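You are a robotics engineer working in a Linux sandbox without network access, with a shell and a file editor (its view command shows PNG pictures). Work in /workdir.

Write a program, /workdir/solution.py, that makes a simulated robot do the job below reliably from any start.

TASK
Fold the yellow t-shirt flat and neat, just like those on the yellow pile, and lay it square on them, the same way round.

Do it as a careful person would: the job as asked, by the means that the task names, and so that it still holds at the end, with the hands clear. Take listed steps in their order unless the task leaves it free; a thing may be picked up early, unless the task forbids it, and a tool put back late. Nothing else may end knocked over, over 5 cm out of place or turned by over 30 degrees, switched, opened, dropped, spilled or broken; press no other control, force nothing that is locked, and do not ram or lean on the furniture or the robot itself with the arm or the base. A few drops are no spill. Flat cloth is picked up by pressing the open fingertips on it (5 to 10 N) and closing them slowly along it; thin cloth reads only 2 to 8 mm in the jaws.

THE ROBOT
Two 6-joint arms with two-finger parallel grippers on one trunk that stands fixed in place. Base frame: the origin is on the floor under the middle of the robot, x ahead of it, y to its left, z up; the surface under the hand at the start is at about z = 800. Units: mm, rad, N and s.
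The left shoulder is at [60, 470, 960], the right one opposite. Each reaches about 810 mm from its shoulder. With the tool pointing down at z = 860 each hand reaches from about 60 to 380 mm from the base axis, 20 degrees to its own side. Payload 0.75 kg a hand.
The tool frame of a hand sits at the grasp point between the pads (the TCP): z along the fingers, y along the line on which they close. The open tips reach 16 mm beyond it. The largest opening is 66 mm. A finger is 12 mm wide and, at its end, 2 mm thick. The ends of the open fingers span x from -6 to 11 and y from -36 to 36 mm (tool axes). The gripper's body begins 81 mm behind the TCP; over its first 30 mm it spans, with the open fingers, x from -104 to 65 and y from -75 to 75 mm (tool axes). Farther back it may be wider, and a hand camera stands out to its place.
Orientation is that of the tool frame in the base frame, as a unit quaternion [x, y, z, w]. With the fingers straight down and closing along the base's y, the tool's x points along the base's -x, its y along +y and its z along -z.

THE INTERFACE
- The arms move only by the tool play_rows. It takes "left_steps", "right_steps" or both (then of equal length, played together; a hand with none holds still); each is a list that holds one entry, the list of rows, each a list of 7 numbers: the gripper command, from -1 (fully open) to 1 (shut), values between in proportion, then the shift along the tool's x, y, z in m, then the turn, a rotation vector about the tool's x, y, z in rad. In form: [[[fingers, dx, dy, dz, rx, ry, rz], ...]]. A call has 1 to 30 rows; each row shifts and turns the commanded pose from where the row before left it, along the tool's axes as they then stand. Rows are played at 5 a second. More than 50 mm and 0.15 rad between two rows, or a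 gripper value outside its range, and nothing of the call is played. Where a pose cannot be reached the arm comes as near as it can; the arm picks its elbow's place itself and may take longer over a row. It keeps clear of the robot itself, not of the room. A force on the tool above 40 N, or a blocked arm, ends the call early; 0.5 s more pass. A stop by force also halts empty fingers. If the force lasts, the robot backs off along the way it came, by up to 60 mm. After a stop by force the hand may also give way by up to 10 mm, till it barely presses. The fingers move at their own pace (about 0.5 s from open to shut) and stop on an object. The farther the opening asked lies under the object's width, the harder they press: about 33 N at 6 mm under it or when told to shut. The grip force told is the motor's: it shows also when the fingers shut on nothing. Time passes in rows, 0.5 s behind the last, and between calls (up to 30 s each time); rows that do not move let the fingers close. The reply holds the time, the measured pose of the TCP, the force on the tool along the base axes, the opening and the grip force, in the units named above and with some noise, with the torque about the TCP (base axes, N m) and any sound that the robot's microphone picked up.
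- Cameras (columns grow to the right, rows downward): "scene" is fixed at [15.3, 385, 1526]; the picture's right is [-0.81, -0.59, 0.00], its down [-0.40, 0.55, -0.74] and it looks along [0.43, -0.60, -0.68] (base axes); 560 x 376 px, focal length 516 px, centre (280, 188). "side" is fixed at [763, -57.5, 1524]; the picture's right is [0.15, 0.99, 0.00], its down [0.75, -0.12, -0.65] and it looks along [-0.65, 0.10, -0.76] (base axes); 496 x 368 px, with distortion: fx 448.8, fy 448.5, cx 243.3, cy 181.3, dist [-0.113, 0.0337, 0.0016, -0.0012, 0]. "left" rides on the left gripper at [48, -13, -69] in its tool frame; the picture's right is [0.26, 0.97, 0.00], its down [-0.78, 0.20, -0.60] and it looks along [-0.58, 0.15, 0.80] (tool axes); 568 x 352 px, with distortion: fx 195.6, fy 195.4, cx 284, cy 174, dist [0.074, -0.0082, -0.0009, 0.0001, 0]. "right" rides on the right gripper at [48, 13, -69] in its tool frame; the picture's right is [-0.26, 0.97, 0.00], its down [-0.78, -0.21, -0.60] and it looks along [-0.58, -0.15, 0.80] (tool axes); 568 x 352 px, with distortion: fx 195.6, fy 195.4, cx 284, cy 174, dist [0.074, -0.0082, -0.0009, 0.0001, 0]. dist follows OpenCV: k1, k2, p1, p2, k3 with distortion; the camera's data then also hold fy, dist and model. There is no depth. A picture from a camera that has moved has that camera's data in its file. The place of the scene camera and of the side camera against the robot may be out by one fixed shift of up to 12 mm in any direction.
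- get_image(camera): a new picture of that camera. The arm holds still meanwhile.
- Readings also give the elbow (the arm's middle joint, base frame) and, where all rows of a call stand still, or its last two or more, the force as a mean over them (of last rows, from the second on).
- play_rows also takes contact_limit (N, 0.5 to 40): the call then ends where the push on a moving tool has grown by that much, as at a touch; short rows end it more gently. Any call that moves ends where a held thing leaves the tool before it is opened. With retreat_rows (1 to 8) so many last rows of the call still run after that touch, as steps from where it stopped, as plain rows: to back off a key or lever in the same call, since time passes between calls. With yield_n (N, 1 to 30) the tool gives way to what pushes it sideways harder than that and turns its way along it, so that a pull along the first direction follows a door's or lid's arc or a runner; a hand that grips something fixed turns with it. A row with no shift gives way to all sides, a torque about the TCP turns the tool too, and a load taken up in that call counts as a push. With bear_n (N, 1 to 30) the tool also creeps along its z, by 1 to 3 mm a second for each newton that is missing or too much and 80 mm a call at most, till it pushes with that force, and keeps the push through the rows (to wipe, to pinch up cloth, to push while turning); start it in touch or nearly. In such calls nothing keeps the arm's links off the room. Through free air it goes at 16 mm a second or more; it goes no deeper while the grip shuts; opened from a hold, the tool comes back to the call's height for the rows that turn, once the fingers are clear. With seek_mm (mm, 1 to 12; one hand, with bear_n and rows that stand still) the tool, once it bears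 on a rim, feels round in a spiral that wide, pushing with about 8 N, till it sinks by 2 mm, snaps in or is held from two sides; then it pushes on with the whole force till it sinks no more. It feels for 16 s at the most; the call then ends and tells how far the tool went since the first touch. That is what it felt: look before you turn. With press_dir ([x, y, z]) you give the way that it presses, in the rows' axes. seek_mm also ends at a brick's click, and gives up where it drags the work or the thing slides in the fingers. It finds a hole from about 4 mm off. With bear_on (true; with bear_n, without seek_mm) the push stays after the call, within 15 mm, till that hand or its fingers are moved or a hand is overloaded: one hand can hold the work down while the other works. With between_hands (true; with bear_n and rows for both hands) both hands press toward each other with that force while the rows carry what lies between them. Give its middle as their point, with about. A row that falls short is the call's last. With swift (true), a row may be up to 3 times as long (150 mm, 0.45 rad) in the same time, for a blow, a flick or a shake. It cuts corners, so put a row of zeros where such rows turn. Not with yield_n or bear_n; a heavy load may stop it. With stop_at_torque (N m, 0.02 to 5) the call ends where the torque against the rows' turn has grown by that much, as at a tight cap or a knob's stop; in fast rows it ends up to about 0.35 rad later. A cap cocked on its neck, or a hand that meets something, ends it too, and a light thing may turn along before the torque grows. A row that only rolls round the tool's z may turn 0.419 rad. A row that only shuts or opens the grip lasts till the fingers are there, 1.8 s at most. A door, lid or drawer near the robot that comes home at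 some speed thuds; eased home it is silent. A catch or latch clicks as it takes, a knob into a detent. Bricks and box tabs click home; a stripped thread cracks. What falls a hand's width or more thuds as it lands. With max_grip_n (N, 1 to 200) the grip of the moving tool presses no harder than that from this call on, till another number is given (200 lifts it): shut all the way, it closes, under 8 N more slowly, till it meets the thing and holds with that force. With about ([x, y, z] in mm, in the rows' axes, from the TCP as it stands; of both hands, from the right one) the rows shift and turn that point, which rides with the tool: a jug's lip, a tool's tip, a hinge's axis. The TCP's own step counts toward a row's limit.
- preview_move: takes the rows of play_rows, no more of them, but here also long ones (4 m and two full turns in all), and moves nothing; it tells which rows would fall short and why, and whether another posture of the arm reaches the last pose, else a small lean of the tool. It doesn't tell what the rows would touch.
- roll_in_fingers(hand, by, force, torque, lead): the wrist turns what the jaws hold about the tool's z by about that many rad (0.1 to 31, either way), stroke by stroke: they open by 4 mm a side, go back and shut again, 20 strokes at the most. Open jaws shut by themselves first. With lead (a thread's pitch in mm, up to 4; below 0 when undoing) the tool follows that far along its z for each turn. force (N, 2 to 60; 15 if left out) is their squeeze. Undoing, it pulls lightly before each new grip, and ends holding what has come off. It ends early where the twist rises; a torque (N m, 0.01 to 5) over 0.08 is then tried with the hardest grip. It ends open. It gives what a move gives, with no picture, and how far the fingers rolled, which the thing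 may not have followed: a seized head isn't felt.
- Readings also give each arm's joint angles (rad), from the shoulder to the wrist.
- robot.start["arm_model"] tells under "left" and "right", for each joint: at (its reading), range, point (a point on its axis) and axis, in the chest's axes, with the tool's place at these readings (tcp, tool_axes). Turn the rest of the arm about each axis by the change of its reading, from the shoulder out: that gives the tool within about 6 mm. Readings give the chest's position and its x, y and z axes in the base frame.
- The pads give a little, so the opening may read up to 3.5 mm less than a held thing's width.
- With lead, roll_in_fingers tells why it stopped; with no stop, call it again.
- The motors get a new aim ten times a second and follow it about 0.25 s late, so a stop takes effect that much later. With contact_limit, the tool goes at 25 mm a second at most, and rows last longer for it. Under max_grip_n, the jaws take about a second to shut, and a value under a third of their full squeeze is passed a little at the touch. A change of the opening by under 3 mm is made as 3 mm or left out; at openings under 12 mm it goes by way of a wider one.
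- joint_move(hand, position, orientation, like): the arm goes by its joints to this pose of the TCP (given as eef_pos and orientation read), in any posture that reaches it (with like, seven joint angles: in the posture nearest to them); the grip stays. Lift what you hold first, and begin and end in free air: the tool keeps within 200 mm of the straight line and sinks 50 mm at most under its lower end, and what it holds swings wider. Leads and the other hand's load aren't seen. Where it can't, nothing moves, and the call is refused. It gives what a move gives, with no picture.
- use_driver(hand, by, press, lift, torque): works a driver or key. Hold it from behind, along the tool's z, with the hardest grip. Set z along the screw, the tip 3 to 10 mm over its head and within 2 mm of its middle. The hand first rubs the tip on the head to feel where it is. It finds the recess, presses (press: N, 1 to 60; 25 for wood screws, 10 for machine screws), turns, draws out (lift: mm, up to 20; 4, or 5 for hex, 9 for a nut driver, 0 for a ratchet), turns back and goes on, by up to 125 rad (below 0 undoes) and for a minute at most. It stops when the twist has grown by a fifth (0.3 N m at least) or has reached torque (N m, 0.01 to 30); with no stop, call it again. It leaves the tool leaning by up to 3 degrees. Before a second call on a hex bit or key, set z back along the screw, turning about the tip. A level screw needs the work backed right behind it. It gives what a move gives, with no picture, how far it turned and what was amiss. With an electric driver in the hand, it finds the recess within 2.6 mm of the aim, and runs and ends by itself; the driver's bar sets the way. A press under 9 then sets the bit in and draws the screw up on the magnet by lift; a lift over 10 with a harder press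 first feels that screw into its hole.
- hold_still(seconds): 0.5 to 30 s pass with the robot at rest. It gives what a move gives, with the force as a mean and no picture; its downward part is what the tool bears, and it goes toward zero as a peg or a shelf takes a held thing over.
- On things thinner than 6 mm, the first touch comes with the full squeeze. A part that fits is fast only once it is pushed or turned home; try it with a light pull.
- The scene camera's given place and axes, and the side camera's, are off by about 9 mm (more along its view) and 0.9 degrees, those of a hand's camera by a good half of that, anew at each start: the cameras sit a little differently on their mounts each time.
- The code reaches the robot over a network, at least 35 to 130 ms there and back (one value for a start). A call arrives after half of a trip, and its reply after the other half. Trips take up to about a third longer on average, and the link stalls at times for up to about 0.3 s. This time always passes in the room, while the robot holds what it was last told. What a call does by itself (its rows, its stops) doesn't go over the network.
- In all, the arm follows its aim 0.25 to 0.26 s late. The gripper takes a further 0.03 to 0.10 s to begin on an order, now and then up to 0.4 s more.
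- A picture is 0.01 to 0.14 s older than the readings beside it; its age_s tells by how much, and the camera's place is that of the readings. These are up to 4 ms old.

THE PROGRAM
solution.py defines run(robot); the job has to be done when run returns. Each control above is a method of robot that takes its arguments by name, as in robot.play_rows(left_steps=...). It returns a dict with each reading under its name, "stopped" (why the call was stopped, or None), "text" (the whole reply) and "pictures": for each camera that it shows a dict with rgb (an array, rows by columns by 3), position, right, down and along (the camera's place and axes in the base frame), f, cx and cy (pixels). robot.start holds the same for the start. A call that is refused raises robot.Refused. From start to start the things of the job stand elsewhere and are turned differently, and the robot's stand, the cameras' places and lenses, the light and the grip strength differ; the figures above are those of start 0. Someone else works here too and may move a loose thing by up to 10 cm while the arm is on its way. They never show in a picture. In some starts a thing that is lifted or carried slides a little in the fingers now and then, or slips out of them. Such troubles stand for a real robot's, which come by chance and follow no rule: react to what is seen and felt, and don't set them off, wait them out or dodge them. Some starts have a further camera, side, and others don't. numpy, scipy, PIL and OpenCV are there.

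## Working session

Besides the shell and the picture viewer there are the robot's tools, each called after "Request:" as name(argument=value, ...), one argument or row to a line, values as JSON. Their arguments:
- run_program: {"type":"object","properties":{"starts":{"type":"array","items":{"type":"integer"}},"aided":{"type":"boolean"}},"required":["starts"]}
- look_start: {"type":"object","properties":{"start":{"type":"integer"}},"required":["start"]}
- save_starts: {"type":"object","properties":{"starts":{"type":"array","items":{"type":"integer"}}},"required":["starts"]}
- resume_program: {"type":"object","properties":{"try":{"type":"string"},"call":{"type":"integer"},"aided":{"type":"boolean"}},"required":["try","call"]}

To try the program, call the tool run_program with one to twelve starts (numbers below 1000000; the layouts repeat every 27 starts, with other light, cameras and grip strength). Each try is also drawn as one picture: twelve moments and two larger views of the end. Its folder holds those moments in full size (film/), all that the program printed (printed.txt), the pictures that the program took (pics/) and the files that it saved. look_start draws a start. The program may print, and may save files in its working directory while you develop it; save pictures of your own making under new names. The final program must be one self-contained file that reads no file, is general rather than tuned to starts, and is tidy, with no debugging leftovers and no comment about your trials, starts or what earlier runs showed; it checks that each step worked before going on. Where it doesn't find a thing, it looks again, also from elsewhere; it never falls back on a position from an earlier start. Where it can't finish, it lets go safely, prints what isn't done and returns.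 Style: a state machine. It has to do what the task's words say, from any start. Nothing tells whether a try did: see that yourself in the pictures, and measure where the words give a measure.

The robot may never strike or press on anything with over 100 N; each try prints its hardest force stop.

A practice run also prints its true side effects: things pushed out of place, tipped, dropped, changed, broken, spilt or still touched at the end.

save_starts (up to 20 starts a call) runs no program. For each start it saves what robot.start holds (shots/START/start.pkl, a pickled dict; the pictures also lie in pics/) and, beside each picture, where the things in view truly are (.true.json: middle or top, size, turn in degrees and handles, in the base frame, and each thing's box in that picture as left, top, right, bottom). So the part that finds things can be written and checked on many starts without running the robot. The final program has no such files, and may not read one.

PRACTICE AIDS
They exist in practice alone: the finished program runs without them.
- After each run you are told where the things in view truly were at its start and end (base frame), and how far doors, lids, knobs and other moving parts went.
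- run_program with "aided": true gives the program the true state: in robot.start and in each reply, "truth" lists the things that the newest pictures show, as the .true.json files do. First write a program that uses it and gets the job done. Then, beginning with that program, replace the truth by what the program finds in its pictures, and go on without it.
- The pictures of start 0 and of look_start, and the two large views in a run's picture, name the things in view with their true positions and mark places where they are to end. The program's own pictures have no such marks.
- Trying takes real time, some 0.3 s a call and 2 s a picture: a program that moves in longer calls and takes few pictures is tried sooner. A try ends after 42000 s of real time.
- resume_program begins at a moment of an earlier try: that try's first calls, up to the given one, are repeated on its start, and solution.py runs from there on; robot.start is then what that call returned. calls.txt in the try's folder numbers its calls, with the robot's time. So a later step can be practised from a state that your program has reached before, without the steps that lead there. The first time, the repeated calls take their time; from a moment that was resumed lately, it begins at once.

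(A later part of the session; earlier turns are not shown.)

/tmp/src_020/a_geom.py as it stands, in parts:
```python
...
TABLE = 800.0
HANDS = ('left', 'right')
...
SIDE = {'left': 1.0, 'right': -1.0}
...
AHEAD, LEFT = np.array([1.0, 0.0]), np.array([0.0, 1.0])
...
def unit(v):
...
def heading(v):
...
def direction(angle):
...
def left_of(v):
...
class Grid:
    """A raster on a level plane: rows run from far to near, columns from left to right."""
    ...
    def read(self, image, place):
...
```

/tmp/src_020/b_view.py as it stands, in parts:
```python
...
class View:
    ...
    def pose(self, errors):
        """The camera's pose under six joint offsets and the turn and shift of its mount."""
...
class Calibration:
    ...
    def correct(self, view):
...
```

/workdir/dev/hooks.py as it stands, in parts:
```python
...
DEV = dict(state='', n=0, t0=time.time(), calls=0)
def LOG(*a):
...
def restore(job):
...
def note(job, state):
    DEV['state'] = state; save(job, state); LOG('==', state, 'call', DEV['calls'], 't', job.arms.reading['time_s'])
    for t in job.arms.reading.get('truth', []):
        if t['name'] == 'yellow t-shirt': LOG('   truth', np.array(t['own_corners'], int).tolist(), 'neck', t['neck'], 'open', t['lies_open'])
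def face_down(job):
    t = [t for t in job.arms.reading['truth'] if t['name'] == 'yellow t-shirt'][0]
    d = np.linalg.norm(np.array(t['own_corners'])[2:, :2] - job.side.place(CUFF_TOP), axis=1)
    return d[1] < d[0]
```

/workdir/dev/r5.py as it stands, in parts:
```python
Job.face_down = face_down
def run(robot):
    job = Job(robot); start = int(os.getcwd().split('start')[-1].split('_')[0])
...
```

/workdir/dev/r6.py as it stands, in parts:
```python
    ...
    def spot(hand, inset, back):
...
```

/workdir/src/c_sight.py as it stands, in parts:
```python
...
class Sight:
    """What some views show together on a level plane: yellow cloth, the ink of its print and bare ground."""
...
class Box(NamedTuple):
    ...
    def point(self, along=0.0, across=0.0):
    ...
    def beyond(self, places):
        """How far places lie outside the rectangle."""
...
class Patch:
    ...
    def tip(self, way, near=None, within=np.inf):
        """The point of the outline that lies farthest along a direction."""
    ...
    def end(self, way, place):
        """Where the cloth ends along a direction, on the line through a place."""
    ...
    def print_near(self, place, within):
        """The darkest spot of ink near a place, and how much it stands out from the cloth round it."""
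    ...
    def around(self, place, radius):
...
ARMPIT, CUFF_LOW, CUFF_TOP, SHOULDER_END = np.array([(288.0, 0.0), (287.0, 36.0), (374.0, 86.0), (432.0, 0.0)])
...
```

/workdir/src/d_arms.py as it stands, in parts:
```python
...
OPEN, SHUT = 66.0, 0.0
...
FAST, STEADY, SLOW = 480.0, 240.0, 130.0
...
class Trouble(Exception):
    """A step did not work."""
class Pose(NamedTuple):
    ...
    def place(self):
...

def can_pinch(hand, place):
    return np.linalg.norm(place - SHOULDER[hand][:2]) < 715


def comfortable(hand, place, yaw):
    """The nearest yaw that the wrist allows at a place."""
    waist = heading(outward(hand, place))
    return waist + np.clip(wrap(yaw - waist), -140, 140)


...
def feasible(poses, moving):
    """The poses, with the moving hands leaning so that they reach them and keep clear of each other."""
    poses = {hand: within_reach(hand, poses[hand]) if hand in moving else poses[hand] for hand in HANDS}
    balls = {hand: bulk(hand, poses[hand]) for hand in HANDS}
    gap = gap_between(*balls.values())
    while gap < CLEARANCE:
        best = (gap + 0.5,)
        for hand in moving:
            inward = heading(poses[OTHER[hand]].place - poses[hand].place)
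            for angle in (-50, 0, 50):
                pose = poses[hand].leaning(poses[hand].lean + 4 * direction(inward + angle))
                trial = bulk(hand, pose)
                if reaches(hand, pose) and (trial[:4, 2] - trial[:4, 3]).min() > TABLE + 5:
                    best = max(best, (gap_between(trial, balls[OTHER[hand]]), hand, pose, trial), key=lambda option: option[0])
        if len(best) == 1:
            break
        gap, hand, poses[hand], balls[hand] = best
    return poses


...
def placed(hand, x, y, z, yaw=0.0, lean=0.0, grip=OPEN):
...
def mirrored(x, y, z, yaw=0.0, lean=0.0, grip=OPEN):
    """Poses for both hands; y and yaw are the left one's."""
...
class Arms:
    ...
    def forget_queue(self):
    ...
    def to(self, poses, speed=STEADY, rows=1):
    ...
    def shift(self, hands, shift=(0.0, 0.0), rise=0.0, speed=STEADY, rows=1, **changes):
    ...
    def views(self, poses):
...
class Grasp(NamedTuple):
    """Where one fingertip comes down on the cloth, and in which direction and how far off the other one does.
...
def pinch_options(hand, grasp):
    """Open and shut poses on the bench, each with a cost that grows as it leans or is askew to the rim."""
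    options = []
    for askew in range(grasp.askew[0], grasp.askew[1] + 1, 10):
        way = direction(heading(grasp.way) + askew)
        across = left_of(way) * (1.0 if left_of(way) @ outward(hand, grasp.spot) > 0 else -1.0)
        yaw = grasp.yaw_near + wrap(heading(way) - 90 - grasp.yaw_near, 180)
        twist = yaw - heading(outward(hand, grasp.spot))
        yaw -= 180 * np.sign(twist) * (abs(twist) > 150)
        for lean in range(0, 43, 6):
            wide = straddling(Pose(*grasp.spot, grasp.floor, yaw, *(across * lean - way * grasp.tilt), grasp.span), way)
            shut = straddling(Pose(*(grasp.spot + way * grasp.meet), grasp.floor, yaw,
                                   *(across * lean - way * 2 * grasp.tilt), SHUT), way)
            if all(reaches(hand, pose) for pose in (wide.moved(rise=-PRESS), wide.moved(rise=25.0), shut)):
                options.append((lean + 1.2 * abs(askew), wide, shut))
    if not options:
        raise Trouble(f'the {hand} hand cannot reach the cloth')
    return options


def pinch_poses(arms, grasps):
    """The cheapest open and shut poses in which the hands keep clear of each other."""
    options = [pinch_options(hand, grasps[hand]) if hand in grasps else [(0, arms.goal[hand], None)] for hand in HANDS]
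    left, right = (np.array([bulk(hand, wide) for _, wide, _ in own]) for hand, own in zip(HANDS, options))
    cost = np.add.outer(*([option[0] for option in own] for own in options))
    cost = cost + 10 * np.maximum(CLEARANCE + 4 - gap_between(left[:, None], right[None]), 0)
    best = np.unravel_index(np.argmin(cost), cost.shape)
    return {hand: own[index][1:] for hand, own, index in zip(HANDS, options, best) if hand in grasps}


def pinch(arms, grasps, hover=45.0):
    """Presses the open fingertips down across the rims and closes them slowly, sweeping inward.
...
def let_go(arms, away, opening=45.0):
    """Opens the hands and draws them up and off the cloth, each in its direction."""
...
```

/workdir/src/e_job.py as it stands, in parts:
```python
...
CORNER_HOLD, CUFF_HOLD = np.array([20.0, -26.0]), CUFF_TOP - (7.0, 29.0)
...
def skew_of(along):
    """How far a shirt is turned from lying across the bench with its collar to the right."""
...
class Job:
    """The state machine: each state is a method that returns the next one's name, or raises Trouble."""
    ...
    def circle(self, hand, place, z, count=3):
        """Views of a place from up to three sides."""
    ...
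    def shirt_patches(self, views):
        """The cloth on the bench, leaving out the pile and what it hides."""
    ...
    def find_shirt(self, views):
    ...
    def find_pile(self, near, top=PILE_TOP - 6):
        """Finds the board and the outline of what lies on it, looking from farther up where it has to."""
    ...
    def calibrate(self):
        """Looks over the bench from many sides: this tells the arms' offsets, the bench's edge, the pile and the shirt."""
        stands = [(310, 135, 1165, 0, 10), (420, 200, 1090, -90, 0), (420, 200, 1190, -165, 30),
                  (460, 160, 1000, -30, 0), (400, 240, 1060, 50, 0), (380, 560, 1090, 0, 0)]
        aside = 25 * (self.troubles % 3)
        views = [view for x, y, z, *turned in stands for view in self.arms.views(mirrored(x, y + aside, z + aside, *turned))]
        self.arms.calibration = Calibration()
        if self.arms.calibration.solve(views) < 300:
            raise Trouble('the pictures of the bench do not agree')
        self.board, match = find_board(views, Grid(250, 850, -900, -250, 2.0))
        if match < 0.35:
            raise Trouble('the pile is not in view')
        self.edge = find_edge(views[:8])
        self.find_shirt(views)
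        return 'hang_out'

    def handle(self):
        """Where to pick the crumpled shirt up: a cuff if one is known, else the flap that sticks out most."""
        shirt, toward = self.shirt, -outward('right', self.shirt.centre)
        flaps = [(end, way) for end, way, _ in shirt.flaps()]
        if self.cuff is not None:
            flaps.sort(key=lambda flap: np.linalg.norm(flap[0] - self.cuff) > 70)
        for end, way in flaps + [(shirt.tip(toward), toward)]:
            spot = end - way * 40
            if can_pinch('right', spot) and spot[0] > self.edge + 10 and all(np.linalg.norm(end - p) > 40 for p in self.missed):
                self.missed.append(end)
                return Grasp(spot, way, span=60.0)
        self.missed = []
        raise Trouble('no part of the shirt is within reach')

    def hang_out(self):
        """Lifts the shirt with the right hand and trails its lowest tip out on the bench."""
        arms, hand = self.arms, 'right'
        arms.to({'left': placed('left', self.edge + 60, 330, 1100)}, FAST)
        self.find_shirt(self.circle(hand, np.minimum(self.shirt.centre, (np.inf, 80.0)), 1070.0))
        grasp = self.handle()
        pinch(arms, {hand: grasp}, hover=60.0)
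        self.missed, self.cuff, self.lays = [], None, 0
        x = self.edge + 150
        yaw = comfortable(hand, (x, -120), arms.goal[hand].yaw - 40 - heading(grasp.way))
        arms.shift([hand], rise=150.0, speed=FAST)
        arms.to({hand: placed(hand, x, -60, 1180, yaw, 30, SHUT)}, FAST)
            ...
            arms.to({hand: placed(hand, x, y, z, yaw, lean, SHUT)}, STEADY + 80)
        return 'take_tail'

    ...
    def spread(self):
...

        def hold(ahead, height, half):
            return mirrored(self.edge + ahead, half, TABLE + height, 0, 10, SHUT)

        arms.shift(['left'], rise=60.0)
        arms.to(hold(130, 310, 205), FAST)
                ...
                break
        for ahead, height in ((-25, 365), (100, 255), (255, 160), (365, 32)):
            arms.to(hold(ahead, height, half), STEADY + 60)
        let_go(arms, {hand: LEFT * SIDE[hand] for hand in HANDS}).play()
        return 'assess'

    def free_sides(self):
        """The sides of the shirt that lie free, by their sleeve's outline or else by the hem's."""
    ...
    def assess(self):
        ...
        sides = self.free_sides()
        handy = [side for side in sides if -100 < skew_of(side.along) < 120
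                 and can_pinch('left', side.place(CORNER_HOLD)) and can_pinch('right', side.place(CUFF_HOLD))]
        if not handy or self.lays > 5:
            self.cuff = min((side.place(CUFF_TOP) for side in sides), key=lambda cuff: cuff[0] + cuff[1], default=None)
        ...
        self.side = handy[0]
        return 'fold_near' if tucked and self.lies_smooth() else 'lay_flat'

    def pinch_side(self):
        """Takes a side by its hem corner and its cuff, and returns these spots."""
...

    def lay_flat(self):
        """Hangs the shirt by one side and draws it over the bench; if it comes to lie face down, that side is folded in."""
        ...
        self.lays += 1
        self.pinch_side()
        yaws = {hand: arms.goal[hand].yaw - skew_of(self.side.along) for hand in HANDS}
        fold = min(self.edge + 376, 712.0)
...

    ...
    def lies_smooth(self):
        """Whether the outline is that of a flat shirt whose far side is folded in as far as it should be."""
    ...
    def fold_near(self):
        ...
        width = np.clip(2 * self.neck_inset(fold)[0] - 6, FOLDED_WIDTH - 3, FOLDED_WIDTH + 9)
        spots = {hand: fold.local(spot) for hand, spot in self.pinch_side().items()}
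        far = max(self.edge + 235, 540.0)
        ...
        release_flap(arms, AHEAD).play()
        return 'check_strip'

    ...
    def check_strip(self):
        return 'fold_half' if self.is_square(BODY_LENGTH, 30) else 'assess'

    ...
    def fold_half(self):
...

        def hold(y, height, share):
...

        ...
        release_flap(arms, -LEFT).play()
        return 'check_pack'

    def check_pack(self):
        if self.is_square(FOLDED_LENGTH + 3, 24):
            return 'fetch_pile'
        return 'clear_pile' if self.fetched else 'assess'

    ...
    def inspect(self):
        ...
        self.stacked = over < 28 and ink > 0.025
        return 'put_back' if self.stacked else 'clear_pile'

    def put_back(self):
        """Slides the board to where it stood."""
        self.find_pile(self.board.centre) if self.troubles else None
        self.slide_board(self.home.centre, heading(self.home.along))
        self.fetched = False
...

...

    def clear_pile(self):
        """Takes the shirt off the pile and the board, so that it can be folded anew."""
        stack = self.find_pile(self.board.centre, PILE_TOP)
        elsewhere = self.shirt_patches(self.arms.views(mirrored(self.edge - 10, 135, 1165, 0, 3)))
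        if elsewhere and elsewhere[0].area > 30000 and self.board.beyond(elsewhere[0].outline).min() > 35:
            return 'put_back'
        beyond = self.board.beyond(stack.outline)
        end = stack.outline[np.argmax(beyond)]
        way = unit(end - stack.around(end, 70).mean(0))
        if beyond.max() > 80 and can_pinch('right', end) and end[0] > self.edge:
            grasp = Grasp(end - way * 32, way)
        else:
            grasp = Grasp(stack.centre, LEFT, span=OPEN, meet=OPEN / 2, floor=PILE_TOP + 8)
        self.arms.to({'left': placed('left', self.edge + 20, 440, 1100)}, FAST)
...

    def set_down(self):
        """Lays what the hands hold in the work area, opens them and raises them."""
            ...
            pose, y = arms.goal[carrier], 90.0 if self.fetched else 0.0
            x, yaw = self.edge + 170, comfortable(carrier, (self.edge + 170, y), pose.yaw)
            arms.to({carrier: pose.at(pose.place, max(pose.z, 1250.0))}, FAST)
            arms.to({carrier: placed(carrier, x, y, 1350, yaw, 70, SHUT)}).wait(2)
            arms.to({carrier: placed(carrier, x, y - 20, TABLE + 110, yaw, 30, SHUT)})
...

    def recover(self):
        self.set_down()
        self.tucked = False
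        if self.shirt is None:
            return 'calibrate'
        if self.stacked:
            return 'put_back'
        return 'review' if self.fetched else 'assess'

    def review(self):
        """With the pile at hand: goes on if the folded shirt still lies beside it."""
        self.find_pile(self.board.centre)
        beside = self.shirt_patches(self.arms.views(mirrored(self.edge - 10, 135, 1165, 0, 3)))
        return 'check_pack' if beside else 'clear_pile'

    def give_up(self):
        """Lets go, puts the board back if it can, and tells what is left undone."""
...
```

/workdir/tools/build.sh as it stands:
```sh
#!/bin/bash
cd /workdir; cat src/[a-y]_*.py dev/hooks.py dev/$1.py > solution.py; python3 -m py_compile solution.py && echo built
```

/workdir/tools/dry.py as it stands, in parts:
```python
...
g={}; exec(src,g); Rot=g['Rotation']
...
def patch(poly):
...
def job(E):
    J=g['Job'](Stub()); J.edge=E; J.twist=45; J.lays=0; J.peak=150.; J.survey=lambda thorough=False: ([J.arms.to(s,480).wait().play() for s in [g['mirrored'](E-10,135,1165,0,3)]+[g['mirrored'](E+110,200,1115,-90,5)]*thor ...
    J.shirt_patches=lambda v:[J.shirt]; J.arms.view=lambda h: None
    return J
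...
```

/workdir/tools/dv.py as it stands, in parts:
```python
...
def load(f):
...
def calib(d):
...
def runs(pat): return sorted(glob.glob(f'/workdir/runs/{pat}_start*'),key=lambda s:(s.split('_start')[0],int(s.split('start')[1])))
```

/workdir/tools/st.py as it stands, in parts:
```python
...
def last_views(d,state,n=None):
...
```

```bash
cd /workdir && ls shots/3/pics shots/23/pics; python3 tools/mont.py view/b.png 3 1 shots/3/pics/*scene.png shots/3/pics/*left.png shots/23/pics/*scene.png shots/23/pics/*left.png shots/13/pics/*scene.png shots/13/pics/*left.png; python3 - <<'E'
import pickle,glob
for d in sorted(glob.glob('/workdir/runs/01[02]_start*')+glob.glob('/workdir/runs/009_start*')):
    T={}
    for f in sorted(glob.glob(d+'/v0[01]*calibrate*.pkl')):
        for t in pickle.load(open(f,'rb'))['rep'].get('truth',[]): T[t['name']]=t
    print(d[-11:],{n[:14]:(t['centre'],t.get('size')) for n,t in T.items() if 'shirt' not in n and 'lever' not in n})
E
```

```text
shots/23/pics:
000_left.json
000_left.png
000_left.true.json
000_right.json
000_right.png
000_right.true.json
000_scene.json
000_scene.png
000_scene.true.json
000_side.json
000_side.png
000_side.true.json

shots/3/pics:
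000_left.json
000_left.png
000_left.true.json
000_right.json
000_right.png
000_right.true.json
000_scene.json
000_scene.png
000_scene.true.json
000_side.json
000_side.png
000_side.true.json
/009_start0 {'unstapled canv': ([420.0, 500.0, 810.0], [240.0, 180.0, 20.0]), 'staple gun': ([640.0, 530.0, 852.0], [170.0, 28.0, 105.0])}
/009_start1 {'unstapled canv': ([420.0, 600.0, 810.0], [240.0, 180.0, 20.0]), 'staple gun': ([640.0, 630.0, 852.0], [170.0, 28.0, 105.0]), 'rinsing jar': ([620.0, -820.0, 850.0], [80.0, 76.0, 100.0])}
009_start11 {'unstapled canv': ([420.0, 450.0, 810.0], [240.0, 180.0, 20.0]), 'staple gun': ([640.0, 480.0, 852.0], [170.0, 28.0, 105.0]), 'hair dryer swi': ([868.0, 212.0, 851.0], None)}
009_start18 {'unstapled canv': ([470.0, 450.0, 810.0], [240.0, 180.0, 20.0]), 'staple gun': ([690.0, 480.0, 852.0], [170.0, 28.0, 105.0])}
/009_start2 {'unstapled canv': ([420.0, 500.0, 810.0], [240.0, 180.0, 20.0]), 'staple gun': ([640.0, 530.0, 852.0], [170.0, 28.0, 105.0])}
/009_start4 {'unstapled canv': ([420.0, 500.0, 810.0], [240.0, 180.0, 20.0]), 'staple gun': ([640.0, 530.0, 852.0], [170.0, 28.0, 105.0])}
/009_start5 {'unstapled canv': ([420.0, 500.0, 810.0], [240.0, 180.0, 20.0]), 'staple gun': ([640.0, 530.0, 852.0], [170.0, 28.0, 105.0])}
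/009_start7 {'unstapled canv': ([420.0, 500.0, 810.0], [240.0, 180.0, 20.0]), 'staple gun': ([640.0, 530.0, 852.0], [170.0, 28.0, 105.0])}
010_start13 {'unstapled canv': ([420.0, 400.0, 810.0], [240.0, 180.0, 20.0]), 'staple gun': ([640.0, 430.0, 852.0], [170.0, 28.0, 105.0]), 'hair dryer swi': ([868.0, 162.0, 851.0], None)}
010_start14 {'unstapled canv': ([420.0, 500.0, 810.0], [240.0, 180.0, 20.0]), 'staple gun': ([640.0, 530.0, 852.0], [170.0, 28.0, 105.0])}
010_start15 {'unstapled canv': ([420.0, 500.0, 810.0], [240.0, 180.0, 20.0]), 'staple gun': ([640.0, 530.0, 852.0], [170.0, 28.0, 105.0])}
010_start16 {'unstapled canv': ([420.0, 500.0, 810.0], [240.0, 180.0, 20.0]), 'staple gun': ([640.0, 530.0, 852.0], [170.0, 28.0, 105.0])}
010_start18 {'unstapled canv': ([470.0, 450.0, 810.0], [240.0, 180.0, 20.0]), 'staple gun': ([690.0, 480.0, 852.0], [170.0, 28.0, 105.0])}
010_start19 {'unstapled canv': ([470.0, 450.0, 810.0], [240.0, 180.0, 20.0]), 'staple gun': ([690.0, 480.0, 852.0], [170.0, 28.0, 105.0])}
/010_start8 {'unstapled canv': ([420.0, 500.0, 810.0], [240.0, 180.0, 20.0]), 'staple gun': ([640.0, 530.0, 852.0], [170.0, 28.0, 105.0])}
/010_start9 {'unstapled canv': ([420.0, 500.0, 810.0], [240.0, 180.0, 20.0]), 'staple gun': ([640.0, 530.0, 852.0], [170.0, 28.0, 105.0])}
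/012_start0 {}
/012_start1 {}
/012_start2 {}
/012_start5 {}
```

View /workdir/view/b.png

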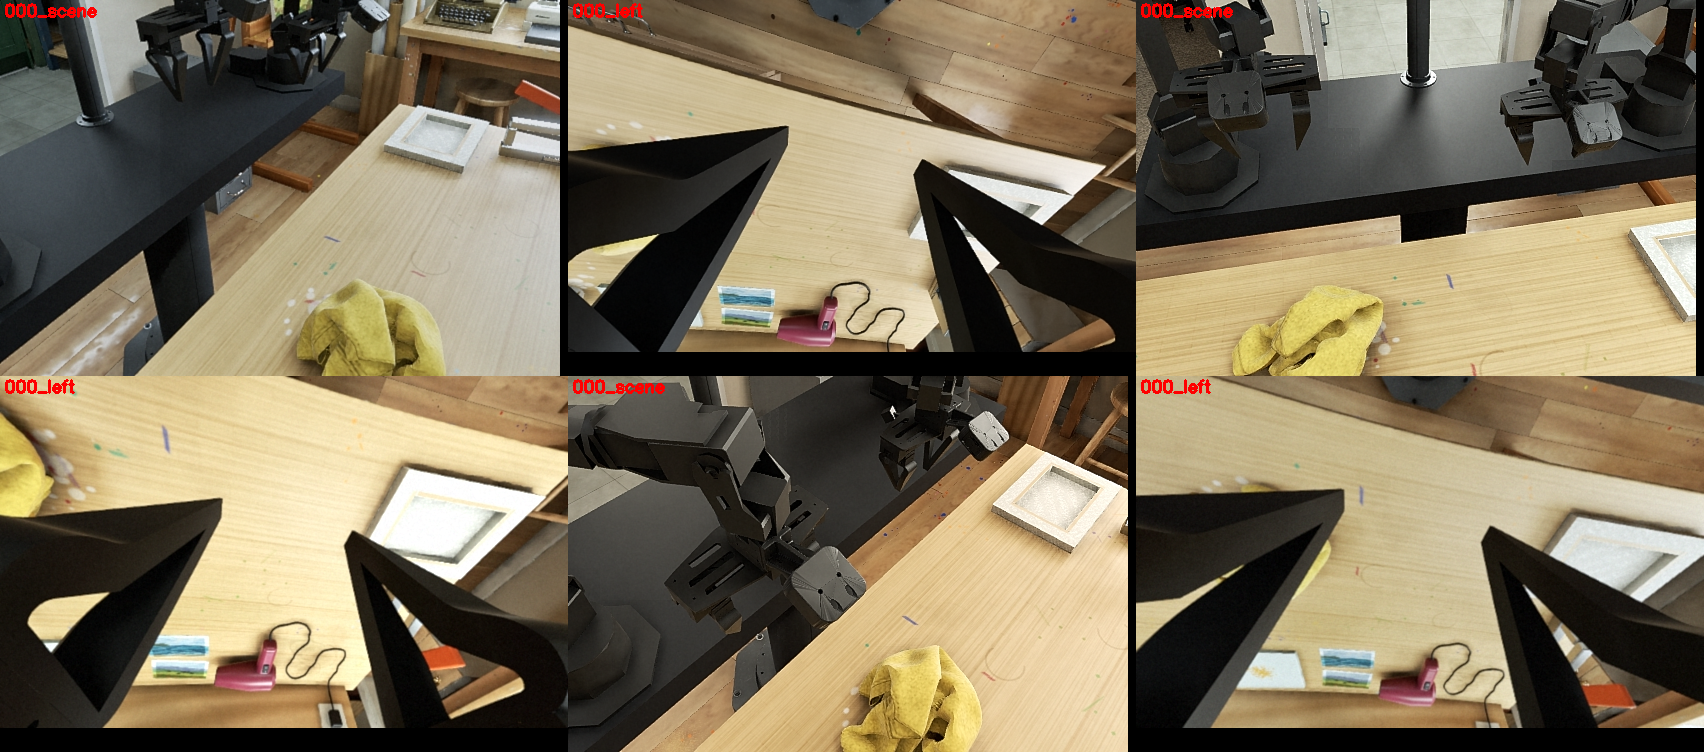

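```bash
cd /workdir && export OMP_NUM_THREADS=1 && cat > tools/sub.py <<'E'
def sub(path, old, new, count=1):
    path='/workdir/'+path; s=open(path).read(); assert old in s, (path, old); open(path,'w').write(s.replace(old,new,count))
def cut(path, a, b, new=''):
    path='/workdir/'+path; s=open(path).read(); i=s.index(a); j=s.index(b,i); open(path,'w').write(s[:i]+new+s[j:])
E
python3 - <<'E'
exec(open('/workdir/tools/sub.py').read())
J='src/e_job.py'
sub(J,"for ahead, height in ((-25, 365), (100, 255), (255, 160), (365, 32)):\n            arms.to(hold(ahead, height, half), STEADY + 60)",
      "nearer = max(self.edge - 325, 0.0)\n        for ahead, height in ((-25, 365), (100, 255), (255, 160), (365, 32)):\n            arms.to(hold(ahead - nearer, height, half), STEADY + 60)")
sub(J,"""        handy = [side for side in sides if -100 < skew_of(side.along) < 120
                 and can_pinch('left', side.place(CORNER_HOLD)) and can_pinch('right', side.place(CUFF_HOLD))]
""","""        handy = [side for side in sides if -100 < skew_of(side.along) < 120
                 and all(pinch_options(*grasp) for grasp in self.side_grasps(side).items())]
""")
cut(J,"    def pinch_side(self):","    def lay_flat",'''    def side_grasps(self, side):
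        """How to take a side: the left hand by its hem corner, the right one by its cuff."""
        shirt, skew = self.shirt, skew_of(side.along)
        corner = shirt.tip(unit(side.out - side.along), side.origin, 70)
        cuff = shirt.tip(unit(side.out + 0.22 * side.along), side.place(CUFF_TOP - (30, 0)), 100)
        way = unit(cuff - shirt.around(cuff, 50).mean(0))
        depth = np.clip((self.edge + 12 - cuff[0]) / max(-way[0], 0.1), 30, 55)
        askew = (-20, 90) if left_of(side.out) @ side.along < 0 else (-90, 20)
        return {'left': Grasp(corner + side.place(CORNER_HOLD) - side.origin, side.out, skew - 90, askew=askew),
                'right': Grasp(cuff - way * depth, way, skew + (90 if skew < 45 else -90))}

''')
sub(J,"        self.pinch_side()\n","        pinch(arms, self.side_grasps(self.side))\n")
sub(J,"in self.pinch_side().items()}","in pinch(arms, self.side_grasps(self.side)).items()}")
sub(J,"        self.find_pile(self.board.centre) if self.troubles else None\n","")
cut(J,"    def recover(self):","    def give_up",'''    def recover(self):
        """Frees the hands and goes on from what is to be seen."""
        self.set_down()
        self.tucked = False
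        if self.shirt is None:
            return 'calibrate'
        if not self.fetched:
            return 'assess'
        self.find_pile(self.board.centre)
        if self.stacked:
            return 'put_back'
        return 'check_pack' if self.beside_pile() else 'clear_pile'

''')
sub(J,"""        elsewhere = self.shirt_patches(self.arms.views(mirrored(self.edge - 10, 135, 1165, 0, 3)))
        if elsewhere and elsewhere[0].area > 30000 and self.board.beyond(elsewhere[0].outline).min() > 35:
            return 'put_back'
""","""        if self.beside_pile():
            return 'put_back'
""")
sub(J,"    def clear_pile(self):",'''    def beside_pile(self):
        """Whether the shirt lies on the bench, clear of the board."""
        patches = self.shirt_patches(self.arms.views(mirrored(self.edge - 10, 135, 1165, 0, 3)))
        return bool(patches) and patches[0].area > 25000 and self.board.beyond(patches[0].outline).min() > 5

    def clear_pile(self):''')
sub(J,"""            spot = end - way * 40
            if can_pinch('right', spot) and spot[0] > self.edge + 10 and all(np.linalg.norm(end - p) > 40 for p in self.missed):
                self.missed.append(end)
                return Grasp(spot, way, span=60.0)
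""","""            grasp = Grasp(end - way * 40, way, span=60.0)
            fresh = all(np.linalg.norm(end - missed) > 40 for missed in self.missed)
            if fresh and grasp.spot[0] > self.edge + 10 and pinch_options('right', grasp):
                self.missed.append(end)
                return grasp
""")
sub(J,"""        if beyond.max() > 80 and can_pinch('right', end) and end[0] > self.edge:
            grasp = Grasp(end - way * 32, way)
        else:
""","""        grasp = Grasp(end - way * 32, way)
        if beyond.max() < 80 or end[0] < self.edge or not pinch_options('right', grasp):
""")
A='src/d_arms.py'
cut(A,"def can_pinch","def comfortable")
sub(A,"""    if not options:
        raise Trouble(f'the {hand} hand cannot reach the cloth')
    return options
""","    return options\n")
sub(A,"""    left, right = (np.array([bulk""","""    if not all(options):
        raise Trouble('the cloth is out of reach')
    left, right = (np.array([bulk""")
H='dev/hooks.py'
cut(H,"def face_down(job):","Job.face_down = face_down\n")
sub(H,"Job.face_down = face_down\n",'''_shows = Job.shows_print
def shows_print(self, views, place, height):
    P = Sight(views, Grid(place[0] - 160, place[0] + 160, place[1] - 160, place[1] + 160, 2.0), height).patches()
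    own = _shows(self, views, place, height)
    t = [t for t in self.arms.reading.get('truth', []) if t['name'] == 'yellow t-shirt']
    up = own
    if t:
        d = np.linalg.norm(np.array(t[0]['own_corners'])[2:, :2] - self.arms.goal['right'].place, axis=1); up = bool(d[1] < d[0])
    LOG('   print', P and P[0].print_near(place, 70), place, 'own', own, 'truth', t and up)
    return up if DEV.get('true_face') else own
Job.shows_print = shows_print
_step = Job.step
def step(self, state):
    note(self, state)
    new = _step(self, state)
    if new in ('recover', 'give_up'): LOG('TROUBLE in', state)
    print(round(self.arms.reading['time_s']), state, end=' | ')
    return new
Job.step = step
''')
sub(H,"np.array(t['own_corners'], int).tolist(), 'neck', t['neck'], 'open', t['lies_open'])","np.array(t['own_corners'], int).tolist(), 'neck', t['neck'], 'top', t['top_z'], 'corners', np.array(t['corners'], int).tolist())\n    if 'board' in DEV: LOG('   board truth', DEV['board']['centre'], DEV['board']['yaw'] + 90, 'top', DEV.get('top', {}).get('centre'), DEV.get('top', {}).get('yaw'), 'seen', job.board and (job.board.centre, round(heading(job.board.along))))")
E
cat > dev/r7.py <<'E'
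def run(robot):
    job = Job(robot)
    state = restore(job) or 'calibrate'
    DEV['true_face'] = True
    DEV['peek'] = True
    while state != 'done':
        if job.arms.reading['time_s'] > 290 and state in ('assess', 'hang_out', 'recover', 'lay_flat') or state == 'clear_pile' or (job.troubles > 3):
            print('dev stop'); break
        state = job.step(state)
    note(job, state)
E
cat > dev/d3.py <<'E'
half=np.array([(0,0),(288,0),(287,36),(374,86),(432,0),(461,-78),(469,-100),(485,-118),(474,-137),(468,-174)],float)
def shirt(o,ang,cut=None):
    full=np.vstack([half,(half*[1,-1]-[0,348])[::-1]])
    if cut: full[:,1]=np.maximum(full[:,1],-cut)
    a=g['direction'](ang); return patch(np.array(o)+full@np.array([a,-g['left_of'](a)]))
def step(J,name):
    g['DEV']['state']=name; t=J.arms.reading['time_s']; g['LOG']('==',name); n='?'
    try: n=getattr(J,name)()
    except g['Trouble'] as e: print('   TROUBLE',name,e); J.arms.forget_queue()
    return f"{name} {J.arms.reading['time_s']-t:.0f} >{n}"
for E,th in ((270,15),(320,-15),(370,0)):
    J=job(E); o=[]; print(E); J.shows_print=lambda *a: J.lays==1
    J.board=g['Box'](np.array([500.,-570]),g['direction'](th),310.,270.)
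    J.shirt=patch([(E+100,50),(E+300,50),(E+300,-150),(E+230,-150),(E+230,-250),(E+160,-250),(E+160,-150),(E+100,-150)]); o.append(step(J,'hang_out'))
    J.shirt=patch([(E+100,-100),(E+150,90),(E+200,-100)]); o.append(step(J,'take_tail')); o.append(step(J,'spread'))
    X=min(E+365,690)
    for hx in (X-340,X-250):
        J.shirt=patch([(hx,174),(hx,-174),(X-70,-174),(X-50,-260),(X+20,-290),(X+25,290),(X-50,260),(X-70,174)]); o.append(step(J,'assess'))
    o.append(step(J,'lay_flat'))
    F=min(E+376,712)
    J.shirt=shirt((F-282,188),-90,282); o.append(step(J,'assess')); o.append(step(J,'lay_flat'))
    o.append(step(J,'assess')); o.append(step(J,'fold_near'))
    f=max(E+235,540); y=160; J.shirt=patch([(f,y),(f,y-475),(f-215,y-475),(f-215,y)]); o.append(step(J,'check_strip')); o.append(step(J,'fold_half'))
    Y=-470+np.sqrt(765**2-(f-215+22-60)**2)-18
    J.shirt=patch([(f,Y),(f,Y-222),(f-45,Y-240),(f-170,Y-240),(f-215,Y-222),(f-215,Y)]); o.append(step(J,'check_pack'))
    def fb(near,top=0):
        J.arms.to({'left':g['placed']('left',E+20,440,1100)},480)
        J.circle('right',near,1150.); a=g['direction'](th if near[1]<-400 else 0)
        J.board=g['Box'](np.array(near),a,310.,270.); print('   board',np.round(near)); b=J.board; return patch([b.point(u*122,v*107) for u,v in ((1,1),(1,-1),(-1,-1),(-1,1))])
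    J.find_pile=fb
    for n in ('fetch_pile','stack','inspect'): o.append(step(J,n))
    J.beside_pile=lambda: False
    for n in ('clear_pile','put_back'): o.append(step(J,n))
    print(o,J.arms.reading['time_s'])
E
sed -i "s/J.shirt_patches=lambda v:\[J.shirt\]/J.shirt_patches=lambda v:[J.shirt]/" tools/dry.py; tools/build.sh r7 && python3 tools/dry.py dev/d3.py; grep -E "smooth|square|inspect " /tmp/dry/log.txt
```

```text
built
270
   board [ 500. -570.]
   board [ 400. -205.]
   board [ 400. -205.]
   board [ 400. -205.]
   board [ 500. -570.]
['hang_out 14 >take_tail', 'take_tail 10 >spread', 'spread 7 >assess', 'assess 2 >lay_flat', 'assess 1 >lay_flat', 'lay_flat 15 >assess', 'assess 3 >lay_flat', 'lay_flat 16 >assess', 'assess 4 >fold_near', 'fold_near 10 >check_strip', 'check_strip 4 >fold_half', 'fold_half 14 >check_pack', 'check_pack 4 >fetch_pile', 'fetch_pile 23 >stack', 'stack 19 >inspect', 'inspect 8 >clear_pile', 'clear_pile 21 >put_back', 'put_back 15 >assess'] 188.6
320
   TROUBLE lay_flat the cloth is out of reach
   board [ 500. -570.]
   board [ 420. -209.]
   board [ 420. -209.]
   board [ 420. -209.]
   board [ 500. -570.]
['hang_out 14 >take_tail', 'take_tail 10 >spread', 'spread 7 >assess', 'assess 2 >lay_flat', 'assess 1 >hang_out', 'lay_flat 0 >?', 'assess 1 >lay_flat', 'lay_flat 16 >assess', 'assess 4 >fold_near', 'fold_near 10 >check_strip', 'check_strip 4 >fold_half', 'fold_half 14 >check_pack', 'check_pack 4 >fetch_pile', 'fetch_pile 24 >stack', 'stack 19 >inspect', 'inspect 8 >clear_pile', 'clear_pile 22 >put_back', 'put_back 15 >assess'] 174.2
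370
   TROUBLE lay_flat the cloth is out of reach
   TROUBLE fold_half the cloth is out of reach
   board [ 500. -570.]
   board [ 460. -233.]
   !! close 31 row 5 of 7 stack
   !! low body right [577. -44. 785.] 804 stack
   !! low body right [577. -44. 785.] 804 stack
   !! low body right [576. -41. 785.] 802 stack
   !! low body right [575. -37. 784.] 801 stack
   !! low body right [575. -34. 783.] 800 stack
   !! low body right [574. -31. 783.] 798 stack
   !! low body right [573. -28. 782.] 797 stack
   !! low body right [572. -25. 782.] 796 stack
   !! low body right [572. -21. 781.] 794 stack
   !! low body right [571. -18. 780.] 793 stack
   !! low body right [571. -18. 780.] 793 stack
   TROUBLE stack the left hand cannot reach [ 513. -152.  909.]
   board [ 460. -233.]
   board [ 460. -233.]
   TROUBLE clear_pile the right hand cannot reach [ 540.   90. 1350.]
   board [ 500. -570.]
['hang_out 15 >take_tail', 'take_tail 10 >spread', 'spread 7 >assess', 'assess 2 >lay_flat', 'assess 1 >hang_out', 'lay_flat 0 >?', 'assess 1 >lay_flat', 'lay_flat 16 >assess', 'assess 4 >fold_near', 'fold_near 10 >check_strip', 'check_strip 4 >fold_half', 'fold_half 0 >?', 'check_pack 4 >fetch_pile', 'fetch_pile 22 >stack', 'stack 12 >?', 'inspect 8 >clear_pile', 'clear_pile 14 >?', 'put_back 15 >assess'] 145.0
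   smooth [  1.6   0.    0.  107.5   1.1 282.2 282.    0.  484. ]
   square [432. -78.] [  0.  476.  216.  101.3]
   square [432. 100.] [  0. 240. 216. 100.]
   inspect 0 [550. 665.] 0.0 Box(centre=array([ 400., -205.]), along=array([1., 0.]), length=np.float64(244.0), width=np.float64(214.0)) Box(centre=array([ 400., -205.]), along=array([1., 0.]), length=np.float64(244.0), width=np.float64(214.0))
   smooth [  1.6   0.    0.  107.5   1.1 282.2 282.    0.  484. ]
   square [447. -78.] [  0.  476.  214.  101.3]
   square [447.  94.] [  0.  240.  214.  100.1]
   inspect 0 [530. 669.] 0.0 Box(centre=array([ 420., -209.]), along=array([1., 0.]), length=np.float64(244.0), width=np.float64(214.0)) Box(centre=array([ 420., -209.]), along=array([1., 0.]), length=np.float64(244.0), width=np.float64(214.0))
   smooth [  1.6   0.    0.  107.5   1.1 282.2 282.    0.  484. ]
   square [497. -78.] [  0.  476.  214.  101.3]
   square [497.  72.] [  0.  240.  214.  100.1]
   inspect 0 [490. 693.] 0.0 Box(centre=array([ 460., -233.]), along=array([1., 0.]), length=np.float64(244.0), width=np.float64(214.0)) Box(centre=array([ 460., -233.]), along=array([1., 0.]), length=np.float64(244.0), width=np.float64(214.0))Traceback (most recent call last):
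  File "<stdin>", line 77, in <module>
  File "<string>", line 4, in cut
ValueError: substring not found
```

```bash
cd /workdir && export OMP_NUM_THREADS=1 && grep -n "face_down\|can_pinch\|def comfortable\|cannot reach the cloth\|out of reach" src/*.py dev/hooks.py; tail -c 300 dev/hooks.py | cat -A | tail -4
```

```text
src/d_arms.py:64:def comfortable(hand, place, yaw):
src/d_arms.py:311:        raise Trouble('the cloth is out of reach')
dev/hooks.py:69:def face_down(job):
def face_down(job):$
    t = [t for t in job.arms.reading['truth'] if t['name'] == 'yellow t-shirt'][0]$
    d = np.linalg.norm(np.array(t['own_corners'])[2:, :2] - job.side.place(CUFF_TOP), axis=1)$
    return d[1] < d[0]$
```

```bash
cd /workdir && export OMP_NUM_THREADS=1 && python3 - <<'E'
exec(open('/workdir/tools/sub.py').read())
H='dev/hooks.py'
s=open(H).read(); s=s[:s.index('def face_down(job):')]
s+='''_shows = Job.shows_print
def shows_print(self, views, place, height):
    P = Sight(views, Grid(place[0] - 160, place[0] + 160, place[1] - 160, place[1] + 160, 2.0), height).patches()
    own = _shows(self, views, place, height)
    t = [t for t in self.arms.reading.get('truth', []) if t['name'] == 'yellow t-shirt']
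    up = own
    if t:
        d = np.linalg.norm(np.array(t[0]['own_corners'])[2:, :2] - self.arms.goal['right'].place, axis=1); up = bool(d[1] < d[0])
    LOG('   print', P and P[0].print_near(place, 70), place, 'own', own, 'truth', t and up)
    return up if DEV.get('true_face') else own
Job.shows_print = shows_print
_step = Job.step
def step(self, state):
    note(self, state)
    new = _step(self, state)
    if new in ('recover', 'give_up'): LOG('TROUBLE in', state)
    print(round(self.arms.reading['time_s']), state, end=' | ')
    return new
Job.step = step
'''
open(H,'w').write(s)
sub(H,"np.array(t['own_corners'], int).tolist(), 'neck', t['neck'], 'open', t['lies_open'])","np.array(t['own_corners'], int).tolist(), 'neck', t['neck'], 'top', t['top_z'], 'corners', np.array(t['corners'], int).tolist())\n    if 'board' in DEV: LOG('   board truth', DEV['board']['centre'], DEV['board']['yaw'] + 90, 'top', DEV.get('top', {}).get('centre'), DEV.get('top', {}).get('yaw'), 'seen', job.board and (job.board.centre, round(heading(job.board.along))))")
J='src/e_job.py'
cut(J,"        def hold(ahead, height, half):","        arms.shift(['left'], rise=60.0)",'''        def hold(ahead, height, half, slant=0.0):
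            return {hand: placed(hand, self.edge + ahead + SIDE[hand] * slant, SIDE[hand] * half, TABLE + height, 0, 10, SHUT)
                    for hand in HANDS}

''')
cut(J,"        nearer = max(self.edge - 325","        let_go(arms, {hand: LEFT * SIDE",'''        nearer = 0.3 * max(self.edge - 270, 0.0)
        for ahead, height in ((-35, 365), (90, 255), (245, 160), (355, 32)):
            arms.to(hold(ahead - nearer, height, half, 18.0), STEADY + 60)
''')
sub(J,"placed(carrier, x, y, 1350, yaw, 70, SHUT)","placed(carrier, x, y, 1320, yaw, 70, SHUT)")
sub(J,"x, yaw = self.edge + 170, comfortable(carrier, (self.edge + 170, y), pose.yaw)","x = 0.7 * self.edge + 245\n            yaw = comfortable(carrier, (x, y), pose.yaw)")
sub('dev/d3.py',"X=min(E+365,690)","X=E+355-.3*(E-270)")
sub('dev/d3.py',"patch([(hx,174),(hx,-174),","patch([(hx+10,194),(hx-10,-154),")
E
tools/build.sh r7 && python3 tools/dry.py dev/d3.py | grep -v "low body\|   board"; python3 - <<'E'
exec(open('/workdir/tools/st.py').read().split("if __name__")[0])
LOG=print
class A: pass
for d,st in (('runs/013_start9','assess'),):
    C=calib(d); V=[C.correct(load(f)) for f in last_views(d,st)]
    J=Job.__new__(Job); J.edge=268; J.board=Box(np.array([481.,-589]),direction(10),310,270); J.find_shirt(V); J.side=J.free_sides()[0]; print(J.lies_smooth(), J.side_grasps(J.side))
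for d in runs('010'):
    C=calib(d); F=last_views(d,'assess')
    if not F: continue
    V=[C.correct(load(f)) for f in F]
    J=Job.__new__(Job); J.edge=268; J.board=Box(np.array([481.,-589]),direction(10),310,270); J.find_shirt(V); S=J.free_sides()
    if S: J.side=S[0]; print(d[-8:],J.lies_smooth())
E
```

```text
built
270
['hang_out 14 >take_tail', 'take_tail 10 >spread', 'spread 7 >assess', 'assess 2 >lay_flat', 'assess 1 >lay_flat', 'lay_flat 15 >assess', 'assess 2 >lay_flat', 'lay_flat 16 >assess', 'assess 4 >fold_near', 'fold_near 10 >check_strip', 'check_strip 4 >fold_half', 'fold_half 14 >check_pack', 'check_pack 4 >fetch_pile', 'fetch_pile 23 >stack', 'stack 19 >inspect', 'inspect 8 >clear_pile', 'clear_pile 20 >put_back', 'put_back 15 >assess'] 187.6
320
['hang_out 14 >take_tail', 'take_tail 10 >spread', 'spread 7 >assess', 'assess 2 >lay_flat', 'assess 1 >lay_flat', 'lay_flat 15 >assess', 'assess 3 >lay_flat', 'lay_flat 16 >assess', 'assess 4 >fold_near', 'fold_near 10 >check_strip', 'check_strip 4 >fold_half', 'fold_half 14 >check_pack', 'check_pack 4 >fetch_pile', 'fetch_pile 24 >stack', 'stack 19 >inspect', 'inspect 8 >clear_pile', 'clear_pile 20 >put_back', 'put_back 15 >assess'] 190.0
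370
   TROUBLE fold_half the cloth is out of reach
   !! close 31 row 5 of 7 stack
   TROUBLE stack the left hand cannot reach [ 513. -152.  909.]
['hang_out 15 >take_tail', 'take_tail 10 >spread', 'spread 7 >assess', 'assess 2 >lay_flat', 'assess 1 >lay_flat', 'lay_flat 15 >assess', 'assess 3 >lay_flat', 'lay_flat 16 >assess', 'assess 4 >fold_near', 'fold_near 10 >check_strip', 'check_strip 4 >fold_half', 'fold_half 0 >?', 'check_pack 4 >fetch_pile', 'fetch_pile 22 >stack', 'stack 12 >?', 'inspect 8 >clear_pile', 'clear_pile 21 >put_back', 'put_back 15 >assess'] 167.8
   smooth [  2.5   1.4   6.  128.5   1.3 310.  315.8   5.  487.3]
True {'left': Grasp(spot=array([374.7, 207.4]), way=array([-1., -0.]), yaw_near=-89.77236293292583, span=50.0, askew=(-90, 20), tilt=0.0, meet=15.0, floor=800.0), 'right': Grasp(spot=array([ 292.7, -134.9]), way=array([-1. , -0.3]), yaw_near=90.22763706707417, span=50.0, askew=(-40, 40), tilt=0.0, meet=15.0, floor=800.0)}
   smooth [  2.3   1.3   4.3 137.5   7.3 243.7 270.4  16.2 485.1]
0_start9 False
   smooth [  3.3  -0.7   7.4 116.5   6.  217.2 253.9  14.9 474.3]
_start13 False
   smooth [  3.    0.6   4.  110.5   3.7 223.6 265.   19.5 481.7]
_start16 False
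   smooth [  3.8   1.2   6.4  95.5   4.8 194.9 243.   21.4 487.6]
_start18 False
   smooth [  4.7   2.    7.2 116.5   6.2 235.3 270.7  51.6 476.8]
_start19 False
```

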